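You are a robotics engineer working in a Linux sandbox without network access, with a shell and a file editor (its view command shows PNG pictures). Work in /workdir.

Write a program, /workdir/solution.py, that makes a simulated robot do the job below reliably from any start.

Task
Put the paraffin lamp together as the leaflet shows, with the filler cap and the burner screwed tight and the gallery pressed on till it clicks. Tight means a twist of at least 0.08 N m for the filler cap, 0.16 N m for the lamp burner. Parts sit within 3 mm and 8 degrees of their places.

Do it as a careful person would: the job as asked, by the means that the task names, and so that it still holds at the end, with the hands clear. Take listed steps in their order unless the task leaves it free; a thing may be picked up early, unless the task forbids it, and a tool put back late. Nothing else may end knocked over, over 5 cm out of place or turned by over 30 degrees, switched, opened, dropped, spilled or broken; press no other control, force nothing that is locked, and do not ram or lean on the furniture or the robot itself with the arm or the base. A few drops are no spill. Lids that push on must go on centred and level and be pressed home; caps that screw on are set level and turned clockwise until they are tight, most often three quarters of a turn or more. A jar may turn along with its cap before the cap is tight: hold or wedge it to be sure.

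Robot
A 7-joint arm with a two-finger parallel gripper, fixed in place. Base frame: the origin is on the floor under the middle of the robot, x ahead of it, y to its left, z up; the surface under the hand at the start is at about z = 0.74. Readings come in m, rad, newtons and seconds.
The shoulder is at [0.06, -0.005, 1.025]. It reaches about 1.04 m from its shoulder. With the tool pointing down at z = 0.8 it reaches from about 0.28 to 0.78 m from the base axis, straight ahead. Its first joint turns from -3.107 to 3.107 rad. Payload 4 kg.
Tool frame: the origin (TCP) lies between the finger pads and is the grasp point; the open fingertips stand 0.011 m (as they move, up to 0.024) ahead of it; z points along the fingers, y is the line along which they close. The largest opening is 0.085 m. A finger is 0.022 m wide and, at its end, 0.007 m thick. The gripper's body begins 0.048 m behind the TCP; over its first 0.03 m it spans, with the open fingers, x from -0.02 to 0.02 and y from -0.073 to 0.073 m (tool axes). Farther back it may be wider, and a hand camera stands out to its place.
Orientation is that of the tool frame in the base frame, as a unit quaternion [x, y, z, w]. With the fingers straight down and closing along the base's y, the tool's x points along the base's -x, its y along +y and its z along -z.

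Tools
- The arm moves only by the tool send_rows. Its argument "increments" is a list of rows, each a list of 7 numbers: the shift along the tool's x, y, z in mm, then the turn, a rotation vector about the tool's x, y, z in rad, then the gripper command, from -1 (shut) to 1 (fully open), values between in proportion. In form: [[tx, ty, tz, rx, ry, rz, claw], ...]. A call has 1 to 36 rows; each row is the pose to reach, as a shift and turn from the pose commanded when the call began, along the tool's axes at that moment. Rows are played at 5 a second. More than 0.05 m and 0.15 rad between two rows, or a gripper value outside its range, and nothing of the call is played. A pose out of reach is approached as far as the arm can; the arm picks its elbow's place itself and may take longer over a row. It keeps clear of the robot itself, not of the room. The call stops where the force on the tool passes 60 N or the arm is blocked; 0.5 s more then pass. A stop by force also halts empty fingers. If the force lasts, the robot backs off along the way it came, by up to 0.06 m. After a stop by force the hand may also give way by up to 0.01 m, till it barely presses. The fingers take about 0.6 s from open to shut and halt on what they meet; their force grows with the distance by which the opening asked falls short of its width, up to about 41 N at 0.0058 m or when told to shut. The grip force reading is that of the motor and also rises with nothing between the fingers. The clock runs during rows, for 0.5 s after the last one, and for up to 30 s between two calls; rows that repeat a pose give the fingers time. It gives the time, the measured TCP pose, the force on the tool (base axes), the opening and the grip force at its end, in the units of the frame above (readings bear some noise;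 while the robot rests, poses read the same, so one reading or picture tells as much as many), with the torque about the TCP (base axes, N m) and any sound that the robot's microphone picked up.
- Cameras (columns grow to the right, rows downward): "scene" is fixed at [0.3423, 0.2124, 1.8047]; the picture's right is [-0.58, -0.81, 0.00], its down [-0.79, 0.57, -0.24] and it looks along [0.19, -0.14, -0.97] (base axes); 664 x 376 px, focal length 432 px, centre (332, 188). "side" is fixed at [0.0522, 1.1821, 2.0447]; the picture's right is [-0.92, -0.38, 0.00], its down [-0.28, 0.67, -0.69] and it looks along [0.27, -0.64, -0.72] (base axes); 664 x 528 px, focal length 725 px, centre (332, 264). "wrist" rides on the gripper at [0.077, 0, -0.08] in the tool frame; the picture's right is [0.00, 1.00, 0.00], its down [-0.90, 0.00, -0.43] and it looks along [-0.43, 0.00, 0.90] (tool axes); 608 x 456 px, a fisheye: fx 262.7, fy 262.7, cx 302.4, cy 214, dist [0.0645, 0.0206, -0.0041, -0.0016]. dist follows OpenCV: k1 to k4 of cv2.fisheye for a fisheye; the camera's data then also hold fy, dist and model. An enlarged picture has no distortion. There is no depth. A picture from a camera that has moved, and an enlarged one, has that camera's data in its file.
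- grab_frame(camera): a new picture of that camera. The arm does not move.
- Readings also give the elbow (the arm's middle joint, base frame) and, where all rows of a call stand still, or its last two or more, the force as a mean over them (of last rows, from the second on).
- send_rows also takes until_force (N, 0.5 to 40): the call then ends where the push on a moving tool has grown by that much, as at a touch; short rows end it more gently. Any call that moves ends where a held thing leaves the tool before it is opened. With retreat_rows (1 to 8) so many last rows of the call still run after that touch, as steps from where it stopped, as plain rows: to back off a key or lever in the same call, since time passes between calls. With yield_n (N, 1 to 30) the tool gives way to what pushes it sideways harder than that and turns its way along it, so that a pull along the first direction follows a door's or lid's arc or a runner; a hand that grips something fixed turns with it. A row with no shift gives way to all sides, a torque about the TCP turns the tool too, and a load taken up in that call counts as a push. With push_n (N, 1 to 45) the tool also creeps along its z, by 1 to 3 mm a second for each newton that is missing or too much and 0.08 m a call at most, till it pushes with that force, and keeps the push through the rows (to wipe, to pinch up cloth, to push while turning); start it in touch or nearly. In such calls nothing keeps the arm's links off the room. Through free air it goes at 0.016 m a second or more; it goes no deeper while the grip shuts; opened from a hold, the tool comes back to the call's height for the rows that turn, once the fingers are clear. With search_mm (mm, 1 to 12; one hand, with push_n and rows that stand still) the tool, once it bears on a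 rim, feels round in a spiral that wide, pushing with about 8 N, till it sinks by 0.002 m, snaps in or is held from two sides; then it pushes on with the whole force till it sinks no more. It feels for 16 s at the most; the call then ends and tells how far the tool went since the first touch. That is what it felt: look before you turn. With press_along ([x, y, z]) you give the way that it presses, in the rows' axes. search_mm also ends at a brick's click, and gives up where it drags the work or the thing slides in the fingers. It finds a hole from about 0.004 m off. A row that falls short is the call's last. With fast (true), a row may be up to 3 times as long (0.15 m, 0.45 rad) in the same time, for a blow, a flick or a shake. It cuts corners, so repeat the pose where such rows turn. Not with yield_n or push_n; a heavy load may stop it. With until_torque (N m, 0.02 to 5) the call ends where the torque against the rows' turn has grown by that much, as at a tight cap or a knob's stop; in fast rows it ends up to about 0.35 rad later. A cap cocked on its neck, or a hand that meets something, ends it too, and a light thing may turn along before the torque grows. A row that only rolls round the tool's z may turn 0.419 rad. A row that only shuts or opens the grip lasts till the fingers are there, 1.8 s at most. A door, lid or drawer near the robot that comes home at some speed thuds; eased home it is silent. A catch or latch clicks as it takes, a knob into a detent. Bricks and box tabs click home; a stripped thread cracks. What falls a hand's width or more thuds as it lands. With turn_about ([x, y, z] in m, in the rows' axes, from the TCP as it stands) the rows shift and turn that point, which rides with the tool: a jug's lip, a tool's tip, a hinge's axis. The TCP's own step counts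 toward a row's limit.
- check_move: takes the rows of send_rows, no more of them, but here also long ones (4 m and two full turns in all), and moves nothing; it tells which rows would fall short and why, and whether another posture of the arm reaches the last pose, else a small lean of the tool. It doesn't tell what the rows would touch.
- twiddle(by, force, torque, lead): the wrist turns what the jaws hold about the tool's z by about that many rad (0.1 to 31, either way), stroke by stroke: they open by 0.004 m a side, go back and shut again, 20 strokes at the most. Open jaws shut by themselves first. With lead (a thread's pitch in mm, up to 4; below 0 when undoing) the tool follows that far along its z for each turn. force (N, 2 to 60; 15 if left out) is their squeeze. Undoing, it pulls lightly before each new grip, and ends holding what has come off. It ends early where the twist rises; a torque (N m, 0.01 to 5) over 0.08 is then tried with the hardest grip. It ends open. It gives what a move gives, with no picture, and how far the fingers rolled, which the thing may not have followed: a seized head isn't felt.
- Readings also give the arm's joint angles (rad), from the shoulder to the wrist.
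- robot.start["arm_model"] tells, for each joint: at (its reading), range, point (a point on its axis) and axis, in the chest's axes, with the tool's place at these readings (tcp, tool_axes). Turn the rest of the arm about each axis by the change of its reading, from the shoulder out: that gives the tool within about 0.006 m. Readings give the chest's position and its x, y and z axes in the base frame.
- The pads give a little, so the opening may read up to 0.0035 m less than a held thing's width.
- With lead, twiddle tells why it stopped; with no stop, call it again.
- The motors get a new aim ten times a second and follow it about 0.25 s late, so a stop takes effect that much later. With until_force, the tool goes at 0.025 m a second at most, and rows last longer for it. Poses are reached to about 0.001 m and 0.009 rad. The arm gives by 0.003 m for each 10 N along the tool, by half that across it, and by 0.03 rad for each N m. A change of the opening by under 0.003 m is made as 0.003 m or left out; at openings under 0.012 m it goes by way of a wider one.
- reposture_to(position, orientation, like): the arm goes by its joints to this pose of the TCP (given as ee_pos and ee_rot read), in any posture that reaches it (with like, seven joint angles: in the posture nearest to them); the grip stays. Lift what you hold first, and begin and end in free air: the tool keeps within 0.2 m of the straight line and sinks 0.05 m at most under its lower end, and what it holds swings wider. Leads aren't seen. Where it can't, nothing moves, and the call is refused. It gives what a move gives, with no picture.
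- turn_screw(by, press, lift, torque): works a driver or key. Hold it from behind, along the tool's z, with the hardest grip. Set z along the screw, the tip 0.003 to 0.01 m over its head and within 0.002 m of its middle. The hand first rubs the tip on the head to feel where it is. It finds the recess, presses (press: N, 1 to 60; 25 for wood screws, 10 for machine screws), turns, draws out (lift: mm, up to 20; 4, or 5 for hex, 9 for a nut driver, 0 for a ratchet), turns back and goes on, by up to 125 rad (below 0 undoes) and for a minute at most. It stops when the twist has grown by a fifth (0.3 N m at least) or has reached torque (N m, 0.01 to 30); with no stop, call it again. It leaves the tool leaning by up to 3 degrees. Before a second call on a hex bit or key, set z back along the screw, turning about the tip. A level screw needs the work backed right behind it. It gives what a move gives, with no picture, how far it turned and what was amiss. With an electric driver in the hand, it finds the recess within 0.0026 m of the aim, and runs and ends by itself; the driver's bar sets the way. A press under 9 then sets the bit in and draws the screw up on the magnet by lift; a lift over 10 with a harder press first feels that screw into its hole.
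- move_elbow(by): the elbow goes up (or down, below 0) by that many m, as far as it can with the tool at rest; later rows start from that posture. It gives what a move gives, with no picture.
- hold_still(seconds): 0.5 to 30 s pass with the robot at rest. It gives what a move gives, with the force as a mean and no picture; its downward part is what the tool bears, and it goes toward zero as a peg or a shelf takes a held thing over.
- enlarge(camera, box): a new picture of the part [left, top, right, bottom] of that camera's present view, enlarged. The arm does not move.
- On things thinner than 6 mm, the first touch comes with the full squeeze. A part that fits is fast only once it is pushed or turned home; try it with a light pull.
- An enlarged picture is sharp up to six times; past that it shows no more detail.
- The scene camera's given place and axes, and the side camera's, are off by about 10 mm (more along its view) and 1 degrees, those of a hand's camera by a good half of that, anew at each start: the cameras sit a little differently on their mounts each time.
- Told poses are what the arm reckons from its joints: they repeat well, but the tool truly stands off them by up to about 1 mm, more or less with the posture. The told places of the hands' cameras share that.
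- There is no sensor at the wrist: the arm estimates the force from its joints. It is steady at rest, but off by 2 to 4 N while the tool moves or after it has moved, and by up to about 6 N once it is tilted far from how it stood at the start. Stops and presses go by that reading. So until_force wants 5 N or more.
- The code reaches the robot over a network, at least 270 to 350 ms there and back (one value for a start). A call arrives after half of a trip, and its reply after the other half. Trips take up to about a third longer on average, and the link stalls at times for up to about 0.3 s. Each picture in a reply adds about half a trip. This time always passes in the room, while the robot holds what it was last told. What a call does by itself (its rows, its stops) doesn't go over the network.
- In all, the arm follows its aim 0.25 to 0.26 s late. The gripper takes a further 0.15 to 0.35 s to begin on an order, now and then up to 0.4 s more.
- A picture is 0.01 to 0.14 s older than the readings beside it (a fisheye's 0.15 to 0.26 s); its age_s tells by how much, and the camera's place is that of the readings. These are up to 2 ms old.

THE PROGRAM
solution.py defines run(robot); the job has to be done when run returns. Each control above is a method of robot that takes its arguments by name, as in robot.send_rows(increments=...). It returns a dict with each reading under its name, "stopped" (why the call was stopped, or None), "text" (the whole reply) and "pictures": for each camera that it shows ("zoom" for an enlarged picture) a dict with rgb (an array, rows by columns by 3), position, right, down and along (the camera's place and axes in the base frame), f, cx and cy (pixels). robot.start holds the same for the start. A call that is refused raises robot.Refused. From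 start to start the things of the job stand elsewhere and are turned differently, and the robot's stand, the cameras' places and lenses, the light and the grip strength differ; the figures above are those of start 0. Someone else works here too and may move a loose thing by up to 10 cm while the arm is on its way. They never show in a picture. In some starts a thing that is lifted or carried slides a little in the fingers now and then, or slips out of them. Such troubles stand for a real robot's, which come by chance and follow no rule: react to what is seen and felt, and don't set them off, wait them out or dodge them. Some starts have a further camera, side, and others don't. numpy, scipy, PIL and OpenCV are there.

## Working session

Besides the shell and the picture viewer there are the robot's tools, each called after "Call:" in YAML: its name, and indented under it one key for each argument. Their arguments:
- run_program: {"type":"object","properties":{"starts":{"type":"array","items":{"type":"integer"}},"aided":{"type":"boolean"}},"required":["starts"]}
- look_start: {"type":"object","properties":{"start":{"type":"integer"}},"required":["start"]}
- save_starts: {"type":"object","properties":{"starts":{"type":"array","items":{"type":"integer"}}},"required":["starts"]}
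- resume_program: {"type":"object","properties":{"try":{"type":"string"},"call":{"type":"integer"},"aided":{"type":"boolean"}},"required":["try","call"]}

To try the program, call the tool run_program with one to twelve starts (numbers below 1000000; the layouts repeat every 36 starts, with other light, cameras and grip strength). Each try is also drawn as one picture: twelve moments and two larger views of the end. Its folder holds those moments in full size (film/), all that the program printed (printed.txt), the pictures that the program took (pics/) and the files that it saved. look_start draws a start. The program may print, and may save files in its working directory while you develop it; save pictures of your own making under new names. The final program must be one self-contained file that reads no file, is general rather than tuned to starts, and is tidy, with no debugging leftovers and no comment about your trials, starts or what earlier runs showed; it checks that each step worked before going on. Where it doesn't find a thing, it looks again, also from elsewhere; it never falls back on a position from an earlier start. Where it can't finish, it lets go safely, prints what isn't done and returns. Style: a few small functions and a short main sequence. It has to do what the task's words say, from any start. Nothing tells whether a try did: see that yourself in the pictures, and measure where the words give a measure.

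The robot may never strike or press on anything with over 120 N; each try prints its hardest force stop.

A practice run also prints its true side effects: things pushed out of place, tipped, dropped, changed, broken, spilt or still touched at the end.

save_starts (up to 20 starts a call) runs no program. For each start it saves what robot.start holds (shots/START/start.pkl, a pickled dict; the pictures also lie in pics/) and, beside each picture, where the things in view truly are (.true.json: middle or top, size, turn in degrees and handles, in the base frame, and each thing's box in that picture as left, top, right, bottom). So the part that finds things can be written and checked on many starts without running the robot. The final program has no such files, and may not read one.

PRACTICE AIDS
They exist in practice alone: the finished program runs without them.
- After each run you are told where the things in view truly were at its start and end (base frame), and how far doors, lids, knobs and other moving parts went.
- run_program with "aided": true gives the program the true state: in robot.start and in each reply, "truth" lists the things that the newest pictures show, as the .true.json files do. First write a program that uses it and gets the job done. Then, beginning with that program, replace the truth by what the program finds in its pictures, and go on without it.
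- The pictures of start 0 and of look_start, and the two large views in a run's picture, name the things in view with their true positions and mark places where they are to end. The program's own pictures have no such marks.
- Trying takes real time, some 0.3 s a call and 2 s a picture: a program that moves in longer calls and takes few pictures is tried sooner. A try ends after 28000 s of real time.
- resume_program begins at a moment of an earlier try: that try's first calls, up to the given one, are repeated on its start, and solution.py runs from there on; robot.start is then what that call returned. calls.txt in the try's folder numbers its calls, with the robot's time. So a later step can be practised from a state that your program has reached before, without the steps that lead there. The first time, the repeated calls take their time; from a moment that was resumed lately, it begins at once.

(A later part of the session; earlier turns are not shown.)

Call:
run_program:
  starts: [60048,60049,60050,60051,60052,60053,60054,60055,60056,60057,60058,60059]

```text
start 60048: the program ran to its end; ended at 955 s after 469 calls; force stops 0; side effects: none; picture: runs/082_start60048/film.png
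truly, at the start (base frame, m): green lamp fount middle [0.634, 0.116, 0.804], turned 79.0 degrees; wick sleeve middle [0.528, 0.292, 0.771], turned -92.0 degrees; flame spreader middle [0.608, 0.284, 0.765], turned -92.0 degrees; shade ring middle [0.542, -0.107, 0.749], turned -90.0 degrees; glass chimney middle [0.534, -0.318, 0.805], turned 160.0 degrees; white lamp shade middle [0.658, -0.201, 0.787], turned -90.0 degrees; smoke cap middle [0.688, 0.286, 0.759], turned -92.0 degrees; filler cap middle [0.407, 0.448, 0.747], turned -57.0 degrees; lamp burner middle [0.613, 0.404, 0.769], turned -92.0 degrees; chimney gallery middle [0.693, 0.401, 0.754], turned -2.0 degrees
truly, at the end (base frame, m): green lamp fount middle [0.634, 0.116, 0.804], turned 78.0 degrees; wick sleeve middle [0.634, 0.116, 0.843], turned -112.0 degrees; flame spreader middle [0.634, 0.116, 0.869], turned -109.0 degrees; shade ring middle [0.634, 0.116, 0.85], turned -49.0 degrees; glass chimney middle [0.633, 0.117, 0.927], turned -154.0 degrees; white lamp shade middle [0.634, 0.115, 0.891], turned -60.0 degrees; smoke cap middle [0.633, 0.117, 0.998], turned -106.0 degrees; filler cap middle [0.674, 0.142, 0.824], turned -97.0 degrees; lamp burner middle [0.632, 0.112, 0.842], turned 63.0 degrees; chimney gallery middle [0.634, 0.116, 0.867], turned -25.0 degrees; lamp leaflet middle [0.865, 0.128, 0.873], turned -93.0 degrees; blue lamp tray middle [0.611, 0.344, 0.752], turned -92.0 degrees; red lamp tray middle [0.6, -0.155, 0.745], turned -90.0 degrees
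The lamp is assembled.

start 60049: the program ran to its end; ended at 987 s after 469 calls; force stops 0; side effects: none; picture: runs/082_start60049/film.png
truly, at the start (base frame, m): green lamp fount middle [0.619, -0.121, 0.804], turned -99.0 degrees; wick sleeve middle [0.52, 0.08, 0.771], turned -90.0 degrees; flame spreader middle [0.6, 0.075, 0.765], turned -90.0 degrees; shade ring middle [0.553, -0.305, 0.749], turned -93.0 degrees; glass chimney middle [0.526, -0.439, 0.809], turned -46.0 degrees; white lamp shade middle [0.664, -0.405, 0.787], turned -93.0 degrees; smoke cap middle [0.68, 0.08, 0.759], turned -90.0 degrees; filler cap middle [0.537, 0.23, 0.751], turned -122.0 degrees; lamp burner middle [0.6, 0.195, 0.769], turned -90.0 degrees; chimney gallery middle [0.68, 0.195, 0.754], turned 0.0 degrees; red lamp tray middle [0.609, -0.356, 0.745], turned -93.0 degrees
truly, at the end (base frame, m): green lamp fount middle [0.621, -0.122, 0.804], turned -104.0 degrees; wick sleeve middle [0.621, -0.121, 0.843], turned -117.0 degrees; flame spreader middle [0.621, -0.121, 0.869], turned -111.0 degrees; shade ring middle [0.621, -0.121, 0.85], turned -72.0 degrees; glass chimney middle [0.621, -0.121, 0.927], turned -15.0 degrees; white lamp shade middle [0.622, -0.121, 0.891], turned -72.0 degrees; smoke cap middle [0.621, -0.121, 0.998], turned -110.0 degrees; filler cap middle [0.58, -0.147, 0.824], turned -146.0 degrees; lamp burner middle [0.618, -0.126, 0.842], turned 55.0 degrees; chimney gallery middle [0.621, -0.122, 0.867], turned -29.0 degrees; lamp leaflet middle [0.864, -0.108, 0.873], turned -87.0 degrees; blue lamp tray middle [0.6, 0.135, 0.752], turned -90.0 degrees; red lamp tray middle [0.609, -0.356, 0.745], turned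 -93.0 degrees
The lamp is assembled.

start 60050: the program ran to its end; ended at 1008 s after 479 calls; force stops 0; side effects: none; picture: runs/082_start60050/film.png
truly, at the start (base frame, m): green lamp fount middle [0.56, -0.11, 0.804], turned -90.0 degrees; wick sleeve middle [0.52, 0.08, 0.771], turned -90.0 degrees; flame spreader middle [0.6, 0.075, 0.765], turned -90.0 degrees; shade ring middle [0.552, -0.318, 0.749], turned -97.0 degrees; glass chimney middle [0.493, -0.447, 0.809], turned -137.0 degrees; white lamp shade middle [0.656, -0.425, 0.787], turned -97.0 degrees; smoke cap middle [0.68, 0.08, 0.759], turned -90.0 degrees; filler cap middle [0.433, 0.271, 0.747], turned 113.0 degrees; lamp burner middle [0.6, 0.195, 0.769], turned -90.0 degrees; chimney gallery middle [0.68, 0.195, 0.754], turned 0.0 degrees; blue lamp tray middle [0.6, 0.135, 0.752], turned -90.0 degrees
truly, at the end (base frame, m): green lamp fount middle [0.56, -0.11, 0.804], turned -91.0 degrees; wick sleeve middle [0.56, -0.111, 0.843], turned -113.0 degrees; flame spreader middle [0.56, -0.111, 0.869], turned -113.0 degrees; shade ring middle [0.56, -0.111, 0.85], turned -72.0 degrees; glass chimney middle [0.56, -0.11, 0.927], turned -104.0 degrees; white lamp shade middle [0.56, -0.11, 0.891], turned -69.0 degrees; smoke cap middle [0.559, -0.11, 0.998], turned -110.0 degrees; filler cap middle [0.526, -0.144, 0.824], turned 79.0 degrees; lamp burner middle [0.557, -0.115, 0.842], turned 58.0 degrees; chimney gallery middle [0.56, -0.11, 0.867], turned -28.0 degrees; blue lamp tray middle [0.6, 0.135, 0.752], turned -90.0 degrees
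The lamp is assembled.

start 60051: the program ran to its end; ended at 913 s after 414 calls; force stops 0; side effects: none; picture: runs/082_start60051/film.png
truly, at the start (base frame, m): green lamp fount middle [0.63, 0.129, 0.804], turned -89.0 degrees; wick sleeve middle [0.73, -0.08, 0.771], turned 90.0 degrees; flame spreader middle [0.65, -0.075, 0.765], turned 90.0 degrees; shade ring middle [0.708, 0.307, 0.749], turned 90.0 degrees; glass chimney middle [0.704, 0.437, 0.809], turned -45.0 degrees; white lamp shade middle [0.592, 0.401, 0.787], turned 90.0 degrees; smoke cap middle [0.57, -0.08, 0.759], turned 90.0 degrees; filler cap middle [0.767, -0.297, 0.747], turned -20.0 degrees; lamp burner middle [0.65, -0.196, 0.769], turned 90.0 degrees; chimney gallery middle [0.57, -0.195, 0.754], turned 180.0 degrees; blue lamp tray middle [0.65, -0.135, 0.752], turned 90.0 degrees; lamp leaflet middle [0.392, 0.099, 0.873], turned 95.0 degrees
truly, at the end (base frame, m): green lamp fount middle [0.63, 0.128, 0.804], turned -92.0 degrees; wick sleeve middle [0.631, 0.128, 0.843], turned 109.0 degrees; flame spreader middle [0.631, 0.128, 0.869], turned 110.0 degrees; shade ring middle [0.631, 0.128, 0.85], turned 72.0 degrees; glass chimney middle [0.63, 0.128, 0.927], turned -67.0 degrees; white lamp shade middle [0.631, 0.128, 0.891], turned 66.0 degrees; smoke cap middle [0.63, 0.129, 0.998], turned 112.0 degrees; filler cap middle [0.595, 0.096, 0.824], turned 11.0 degrees; lamp burner middle [0.628, 0.133, 0.842], turned -61.0 degrees; chimney gallery middle [0.63, 0.128, 0.867], turned -147.0 degrees; lamp leaflet middle [0.392, 0.099, 0.873], turned 95.0 degrees; blue lamp tray middle [0.65, -0.135, 0.752], turned 90.0 degrees; red lamp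 tray middle [0.65, 0.355, 0.745], turned 90.0 degrees
The lamp is assembled.

start 60052: the program ran to its end; ended at 972 s after 470 calls; force stops 0; side effects: none; picture: runs/082_start60052/film.png
truly, at the start (base frame, m): green lamp fount middle [0.684, -0.067, 0.804], turned -108.0 degrees; wick sleeve middle [0.57, 0.13, 0.771], turned -90.0 degrees; flame spreader middle [0.65, 0.125, 0.765], turned -90.0 degrees; shade ring middle [0.603, -0.274, 0.749], turned -102.0 degrees; glass chimney middle [0.542, -0.45, 0.805], turned -2.0 degrees; white lamp shade middle [0.697, -0.391, 0.787], turned -102.0 degrees; smoke cap middle [0.73, 0.13, 0.759], turned -90.0 degrees; filler cap middle [0.472, 0.291, 0.747], turned 115.0 degrees; lamp burner middle [0.65, 0.245, 0.769], turned -90.0 degrees; chimney gallery middle [0.73, 0.245, 0.754], turned 0.0 degrees; blue lamp tray middle [0.65, 0.185, 0.752], turned -90.0 degrees
truly, at the end (base frame, m): green lamp fount middle [0.686, -0.068, 0.804], turned -113.0 degrees; wick sleeve middle [0.686, -0.068, 0.843], turned -123.0 degrees; flame spreader middle [0.686, -0.068, 0.869], turned -108.0 degrees; shade ring middle [0.686, -0.068, 0.85], turned -66.0 degrees; glass chimney middle [0.686, -0.068, 0.927], turned 34.0 degrees; white lamp shade middle [0.687, -0.068, 0.891], turned -77.0 degrees; smoke cap middle [0.686, -0.068, 0.998], turned -108.0 degrees; filler cap middle [0.641, -0.086, 0.824], turned 56.0 degrees; lamp burner middle [0.683, -0.073, 0.842], turned 59.0 degrees; chimney gallery middle [0.686, -0.068, 0.867], turned -26.0 degrees; lamp leaflet middle [0.921, 0.042, 0.873], turned -86.0 degrees; blue lamp tray middle [0.65, 0.185, 0.752], turned -90.0 degrees
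The lamp is assembled.

start 60053: the program ran to its end; ended at 886 s after 412 calls; force stops 0; side effects: none; picture: runs/082_start60053/film.png
truly, at the start (base frame, m): green lamp fount middle [0.685, -0.06, 0.804], turned 154.0 degrees; wick sleeve middle [0.581, 0.132, 0.771], turned -90.0 degrees; flame spreader middle [0.661, 0.128, 0.765], turned -90.0 degrees; shade ring middle [0.6, -0.28, 0.749], turned -88.0 degrees; glass chimney middle [0.597, -0.387, 0.809], turned 105.0 degrees; white lamp shade middle [0.719, -0.37, 0.787], turned -88.0 degrees; smoke cap middle [0.741, 0.133, 0.759], turned -90.0 degrees; filler cap middle [0.475, 0.299, 0.747], turned 31.0 degrees; lamp burner middle [0.661, 0.248, 0.769], turned -90.0 degrees; chimney gallery middle [0.741, 0.248, 0.754], turned 0.0 degrees; red lamp tray middle [0.659, -0.326, 0.745], turned -88.0 degrees
truly, at the end (base frame, m): green lamp fount middle [0.682, -0.059, 0.804], turned 149.0 degrees; wick sleeve middle [0.683, -0.059, 0.843], turned -112.0 degrees; flame spreader middle [0.683, -0.059, 0.869], turned -107.0 degrees; shade ring middle [0.682, -0.059, 0.85], turned -62.0 degrees; glass chimney middle [0.683, -0.059, 0.927], turned 135.0 degrees; white lamp shade middle [0.682, -0.06, 0.891], turned -64.0 degrees; smoke cap middle [0.682, -0.059, 0.998], turned -106.0 degrees; filler cap middle [0.671, -0.013, 0.824], turned -36.0 degrees; lamp burner middle [0.68, -0.064, 0.842], turned 61.0 degrees; chimney gallery middle [0.682, -0.059, 0.867], turned -24.0 degrees; lamp leaflet middle [0.925, 0.013, 0.873], turned -87.0 degrees; blue lamp tray middle [0.661, 0.188, 0.752], turned -90.0 degrees
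The lamp is assembled.

start 60054: the program ran to its end; ended at 956 s after 469 calls; force stops 0; side effects: none; picture: runs/082_start60054/film.png
truly, at the start (base frame, m): green lamp fount middle [0.69, 0.11, 0.804], turned 90.0 degrees; wick sleeve middle [0.725, -0.109, 0.771], turned 89.0 degrees; flame spreader middle [0.645, -0.103, 0.765], turned 89.0 degrees; shade ring middle [0.708, 0.3, 0.749], turned 99.0 degrees; glass chimney middle [0.804, 0.455, 0.805], turned 77.0 degrees; white lamp shade middle [0.579, 0.375, 0.787], turned 99.0 degrees; smoke cap middle [0.565, -0.107, 0.759], turned 89.0 degrees; filler cap middle [0.851, -0.264, 0.747], turned -160.0 degrees; lamp burner middle [0.643, -0.223, 0.769], turned 89.0 degrees; chimney gallery middle [0.563, -0.222, 0.754], turned 179.0 degrees; lamp leaflet middle [0.376, 0.1, 0.873], turned 93.0 degrees; red lamp tray middle [0.643, 0.339, 0.745], turned 99.0 degrees
truly, at the end (base frame, m): green lamp fount middle [0.689, 0.112, 0.804], turned 86.0 degrees; wick sleeve middle [0.689, 0.112, 0.843], turned 109.0 degrees; flame spreader middle [0.689, 0.112, 0.869], turned 107.0 degrees; shade ring middle [0.689, 0.111, 0.85], turned 70.0 degrees; glass chimney middle [0.689, 0.111, 0.927], turned 56.0 degrees; white lamp shade middle [0.689, 0.111, 0.891], turned 73.0 degrees; smoke cap middle [0.689, 0.111, 0.998], turned 121.0 degrees; filler cap middle [0.725, 0.143, 0.825], turned -106.0 degrees; lamp burner middle [0.686, 0.117, 0.842], turned -61.0 degrees; chimney gallery middle [0.689, 0.112, 0.867], turned -148.0 degrees; lamp leaflet middle [0.376, 0.1, 0.873], turned 93.0 degrees; red lamp tray middle [0.643, 0.339, 0.745], turned 99.0 degrees; blue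 lamp tray middle [0.644, -0.163, 0.752], turned 89.0 degrees
truly, parts that move: barrel pump handle turns from 0 (shut) to 40 (open) degrees: -0 at the start, -0 to -0 on the way, -0 at the end
The lamp is assembled.

start 60055: the program ran to its end; ended at 968 s after 470 calls; force stops 0; side effects: none; picture: runs/082_start60055/film.png
truly, at the start (base frame, m): green lamp fount middle [0.608, 0.051, 0.804], turned -109.0 degrees; wick sleeve middle [0.711, -0.135, 0.771], turned 92.0 degrees; flame spreader middle [0.631, -0.132, 0.765], turned 92.0 degrees; shade ring middle [0.703, 0.26, 0.749], turned 75.0 degrees; glass chimney middle [0.796, 0.47, 0.805], turned 58.0 degrees; white lamp shade middle [0.614, 0.38, 0.787], turned 75.0 degrees; smoke cap middle [0.552, -0.139, 0.759], turned 92.0 degrees; filler cap middle [0.846, -0.308, 0.747], turned -87.0 degrees; lamp burner middle [0.635, -0.252, 0.769], turned 92.0 degrees; chimney gallery middle [0.555, -0.254, 0.754], turned -178.0 degrees; lamp leaflet middle [0.372, 0.048, 0.873], turned 92.0 degrees; blue lamp tray middle [0.633, -0.192, 0.752], turned 92.0 degrees
truly, at the end (base frame, m): green lamp fount middle [0.608, 0.052, 0.804], turned -110.0 degrees; wick sleeve middle [0.609, 0.052, 0.843], turned 118.0 degrees; flame spreader middle [0.608, 0.052, 0.869], turned 110.0 degrees; shade ring middle [0.608, 0.051, 0.85], turned 66.0 degrees; glass chimney middle [0.609, 0.051, 0.927], turned 31.0 degrees; white lamp shade middle [0.609, 0.052, 0.891], turned 46.0 degrees; smoke cap middle [0.609, 0.051, 0.998], turned 116.0 degrees; filler cap middle [0.564, 0.031, 0.824], turned -62.0 degrees; lamp burner middle [0.605, 0.056, 0.842], turned -60.0 degrees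; chimney gallery middle [0.608, 0.052, 0.867], turned -146.0 degrees; lamp leaflet middle [0.372, 0.048, 0.873], turned 92.0 degrees; blue lamp tray middle [0.633, -0.192, 0.752], turned 92.0 degrees
truly, parts that move: barrel pump handle turns from 0 (shut) to 40 (open) degrees: -0 at the start, -0 to -0 on the way, -0 at the end
The lamp is assembled.

start 60056: the program ran to its end; ended at 892 s after 411 calls; force stops 0; side effects: none; picture: runs/082_start60056/film.png
truly, at the start (base frame, m): green lamp fount middle [0.608, 0.075, 0.804], turned -138.0 degrees; wick sleeve middle [0.725, -0.136, 0.771], turned 88.0 degrees; flame spreader middle [0.645, -0.129, 0.765], turned 88.0 degrees; shade ring middle [0.716, 0.291, 0.749], turned 77.0 degrees; glass chimney middle [0.756, 0.389, 0.809], turned 55.0 degrees; white lamp shade middle [0.624, 0.408, 0.787], turned 77.0 degrees; smoke cap middle [0.565, -0.131, 0.759], turned 88.0 degrees; filler cap middle [0.709, -0.273, 0.751], turned 87.0 degrees; lamp burner middle [0.642, -0.249, 0.769], turned 88.0 degrees; chimney gallery middle [0.562, -0.246, 0.754], turned 178.0 degrees; blue lamp tray middle [0.643, -0.189, 0.752], turned 88.0 degrees; lamp leaflet middle [0.393, 0.085, 0.873], turned 90.0 degrees
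truly, at the end (base frame, m): green lamp fount middle [0.607, 0.073, 0.804], turned -141.0 degrees; wick sleeve middle [0.608, 0.072, 0.843], turned 109.0 degrees; flame spreader middle [0.607, 0.073, 0.869], turned 108.0 degrees; shade ring middle [0.607, 0.072, 0.85], turned 67.0 degrees; glass chimney middle [0.607, 0.072, 0.927], turned 34.0 degrees; white lamp shade middle [0.608, 0.073, 0.891], turned 48.0 degrees; smoke cap middle [0.607, 0.072, 0.998], turned 110.0 degrees; filler cap middle [0.56, 0.077, 0.824], turned 115.0 degrees; lamp burner middle [0.605, 0.077, 0.842], turned -62.0 degrees; chimney gallery middle [0.607, 0.073, 0.867], turned -148.0 degrees; lamp leaflet middle [0.393, 0.085, 0.873], turned 90.0 degrees
The lamp is assembled.

start 60057: the program ran to its end; ended at 1037 s after 479 calls; force stops 0; side effects: none; picture: runs/082_start60057/film.png
truly, at the start (base frame, m): green lamp fount middle [0.61, -0.06, 0.804], turned -90.0 degrees; wick sleeve middle [0.57, 0.13, 0.771], turned -90.0 degrees; flame spreader middle [0.65, 0.125, 0.765], turned -90.0 degrees; shade ring middle [0.59, -0.252, 0.749], turned -97.0 degrees; glass chimney middle [0.539, -0.467, 0.805], turned -48.0 degrees; white lamp shade middle [0.694, -0.359, 0.787], turned -97.0 degrees; smoke cap middle [0.73, 0.13, 0.759], turned -90.0 degrees; filler cap middle [0.548, 0.345, 0.747], turned 106.0 degrees; lamp burner middle [0.65, 0.245, 0.769], turned -90.0 degrees; chimney gallery middle [0.73, 0.245, 0.754], turned 0.0 degrees; red lamp tray middle [0.642, -0.307, 0.745], turned -97.0 degrees
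truly, at the end (base frame, m): green lamp fount middle [0.617, -0.064, 0.804], turned -105.0 degrees; wick sleeve middle [0.618, -0.064, 0.843], turned -127.0 degrees; flame spreader middle [0.618, -0.063, 0.869], turned -108.0 degrees; shade ring middle [0.617, -0.064, 0.85], turned -66.0 degrees; glass chimney middle [0.617, -0.064, 0.927], turned -10.0 degrees; white lamp shade middle [0.617, -0.064, 0.891], turned -74.0 degrees; smoke cap middle [0.617, -0.064, 0.998], turned -108.0 degrees; filler cap middle [0.576, -0.088, 0.824], turned 57.0 degrees; lamp burner middle [0.614, -0.068, 0.842], turned 55.0 degrees; chimney gallery middle [0.617, -0.064, 0.867], turned -12.0 degrees; blue lamp tray middle [0.65, 0.185, 0.752], turned -90.0 degrees
The lamp is assembled.

start 60058: the program ran to its end; ended at 878 s after 413 calls; force stops 0; side effects: none; picture: runs/082_start60058/film.png
truly, at the start (base frame, m): green lamp fount middle [0.603, 0.087, 0.804], turned -173.0 degrees; wick sleeve middle [0.73, -0.08, 0.771], turned 90.0 degrees; flame spreader middle [0.65, -0.075, 0.765], turned 90.0 degrees; shade ring middle [0.699, 0.338, 0.749], turned 80.0 degrees; glass chimney middle [0.732, 0.45, 0.809], turned 80.0 degrees; white lamp shade middle [0.602, 0.451, 0.787], turned 80.0 degrees; smoke cap middle [0.57, -0.08, 0.759], turned 90.0 degrees; filler cap middle [0.755, -0.294, 0.747], turned -31.0 degrees; lamp burner middle [0.65, -0.195, 0.769], turned 90.0 degrees; chimney gallery middle [0.57, -0.195, 0.754], turned -180.0 degrees; lamp leaflet middle [0.375, 0.094, 0.873], turned 92.0 degrees
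truly, at the end (base frame, m): green lamp fount middle [0.603, 0.086, 0.804], turned -175.0 degrees; wick sleeve middle [0.603, 0.086, 0.843], turned 106.0 degrees; flame spreader middle [0.603, 0.087, 0.869], turned 106.0 degrees; shade ring middle [0.603, 0.086, 0.85], turned 70.0 degrees; glass chimney middle [0.603, 0.087, 0.927], turned 55.0 degrees; white lamp shade middle [0.603, 0.086, 0.891], turned 49.0 degrees; smoke cap middle [0.603, 0.087, 0.998], turned 108.0 degrees; filler cap middle [0.566, 0.118, 0.824], turned -10.0 degrees; lamp burner middle [0.6, 0.091, 0.842], turned -64.0 degrees; chimney gallery middle [0.603, 0.086, 0.867], turned -151.0 degrees; lamp leaflet middle [0.375, 0.094, 0.873], turned 92.0 degrees; blue lamp tray middle [0.65, -0.135, 0.752], turned 90.0 degrees
The lamp is assembled.

start 60059: the program ran to its end; ended at 854 s after 410 calls; force stops 0; side effects: none; picture: runs/082_start60059/film.png
truly, at the start (base frame, m): green lamp fount middle [0.56, -0.11, 0.804], turned -90.0 degrees; wick sleeve middle [0.52, 0.08, 0.771], turned -90.0 degrees; flame spreader middle [0.6, 0.075, 0.765], turned -90.0 degrees; shade ring middle [0.542, -0.307, 0.749], turned -90.0 degrees; glass chimney middle [0.417, -0.514, 0.805], turned 21.0 degrees; white lamp shade middle [0.658, -0.401, 0.787], turned -90.0 degrees; smoke cap middle [0.68, 0.08, 0.759], turned -90.0 degrees; filler cap middle [0.421, 0.276, 0.747], turned 34.0 degrees; lamp burner middle [0.6, 0.195, 0.769], turned -90.0 degrees; chimney gallery middle [0.68, 0.195, 0.754], turned 0.0 degrees; blue lamp tray middle [0.6, 0.135, 0.752], turned -90.0 degrees
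truly, at the end (base frame, m): green lamp fount middle [0.56, -0.11, 0.804], turned -92.0 degrees; wick sleeve middle [0.561, -0.11, 0.843], turned -114.0 degrees; flame spreader middle [0.561, -0.11, 0.869], turned -111.0 degrees; shade ring middle [0.561, -0.11, 0.85], turned -68.0 degrees; glass chimney middle [0.56, -0.11, 0.927], turned 64.0 degrees; white lamp shade middle [0.561, -0.11, 0.891], turned -64.0 degrees; smoke cap middle [0.561, -0.11, 0.998], turned -113.0 degrees; filler cap middle [0.525, -0.143, 0.824], turned -6.0 degrees; lamp burner middle [0.558, -0.115, 0.842], turned 58.0 degrees; chimney gallery middle [0.56, -0.11, 0.867], turned -29.0 degrees; blue lamp tray middle [0.6, 0.135, 0.752], turned -90.0 degrees
The lamp is assembled.
```

```bash
cd /workdir && cat dev/extra.py | head -40; python3 dev/extra.py 'runs/082_*' 2>&1 | cut -c1-220 | head -60
```

```text
import sys,glob,os
for run in sorted(sum([glob.glob('/workdir/runs/'+a) for a in sys.argv[1:]],[])):
    L=[l.split() for l in open(run+'/calls.txt')]
    names=[l[3] for l in L]
    g=[i for i,n in enumerate(names) if n=='grab_frame']
    starts=[i for k,i in enumerate(g) if k and i-g[k-1]>8]
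    tw=[i for i,n in enumerate(names) if n=='twiddle']
    groups=[1+sum(1 for a,b in zip(tw,tw[1:]) if b-a>8)] 
    en=[i for i,n in enumerate(names) if n=='enlarge']
    print(os.path.basename(run),len(L),'twiddles',len(tw),'groups',groups,'enl',len(en),'resurveys at',[(L[i][0],L[i][1],'after enl',sum(e<i for e in en)) for i in starts])
```

```bash
cd /workdir && cat dev/retry.py | head -50; python3 dev/retry.py 'runs/082_*' 2>&1 | tail -20 | cut -c1-200
```

```text
import sys,glob,os,cv2,numpy as np
S=200; rows=[]
for run in sorted(sum([glob.glob('/workdir/runs/'+a) for a in sys.argv[1:]],[])):
    fs=sorted(f for f in glob.glob(run+'/pics/*.png') if not os.path.basename(f).startswith('000'))
    for i in range(15,len(fs)):
        if fs[i].endswith('wrist.png') and fs[i-1].endswith('zoom.png'):
            nxt=[f for f in fs[i:] if f.endswith('zoom.png')][:4]; tiles=[]
            for f in fs[i-4:i]+nxt:
                im=cv2.imread(f); h,w=im.shape[:2]; s=S/max(h,w); im=cv2.resize(im,(int(w*s),int(h*s)),interpolation=cv2.INTER_AREA)
                t=np.zeros((S,S,3),np.uint8); t[:im.shape[0],:im.shape[1]]=im
                cv2.putText(t,run[-5:]+' '+os.path.basename(f)[:3],(4,16),0,0.5,(0,255,255) if f not in nxt else (0,255,0),2); tiles.append(t)
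            rows.append(np.hstack(tiles+[np.zeros((S,S,3),np.uint8)]*(8-len(tiles))))
cv2.imwrite('/workdir/v/m.png',np.vstack(rows)); print(len(rows))
Traceback (most recent call last):
  File "/workdir/dev/retry.py", line 13, in <module>
    cv2.imwrite('/workdir/v/m.png',np.vstack(rows)); print(len(rows))
                                   ~~~~~~~~~^^^^^^
ValueError: need at least one array to concatenate
```

```bash
cd /workdir && python3 dev/extra.py '082_*' 2>&1 | cut -c1-220 | head -60; python3 dev/retry.py '082_*'
```

```text
082_start60048 469 twiddles 18 groups [2] enl 77 resurveys at [('262', '607.1', 'after enl', 39)]
082_start60049 469 twiddles 17 groups [2] enl 77 resurveys at [('261', '620.3', 'after enl', 39)]
082_start60050 479 twiddles 18 groups [2] enl 79 resurveys at [('302', '700.7', 'after enl', 48)]
082_start60051 414 twiddles 18 groups [2] enl 74 resurveys at []
082_start60052 470 twiddles 18 groups [2] enl 77 resurveys at [('79', '163.0', 'after enl', 9)]
082_start60053 412 twiddles 17 groups [2] enl 74 resurveys at []
082_start60054 469 twiddles 17 groups [2] enl 77 resurveys at [('393', '839.1', 'after enl', 68)]
082_start60055 470 twiddles 17 groups [2] enl 77 resurveys at [('394', '851.4', 'after enl', 68)]
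082_start60056 411 twiddles 17 groups [2] enl 74 resurveys at []
082_start60057 479 twiddles 18 groups [2] enl 79 resurveys at [('302', '721.0', 'after enl', 48)]
082_start60058 413 twiddles 17 groups [2] enl 74 resurveys at []
082_start60059 410 twiddles 17 groups [2] enl 74 resurveys at []
7
```

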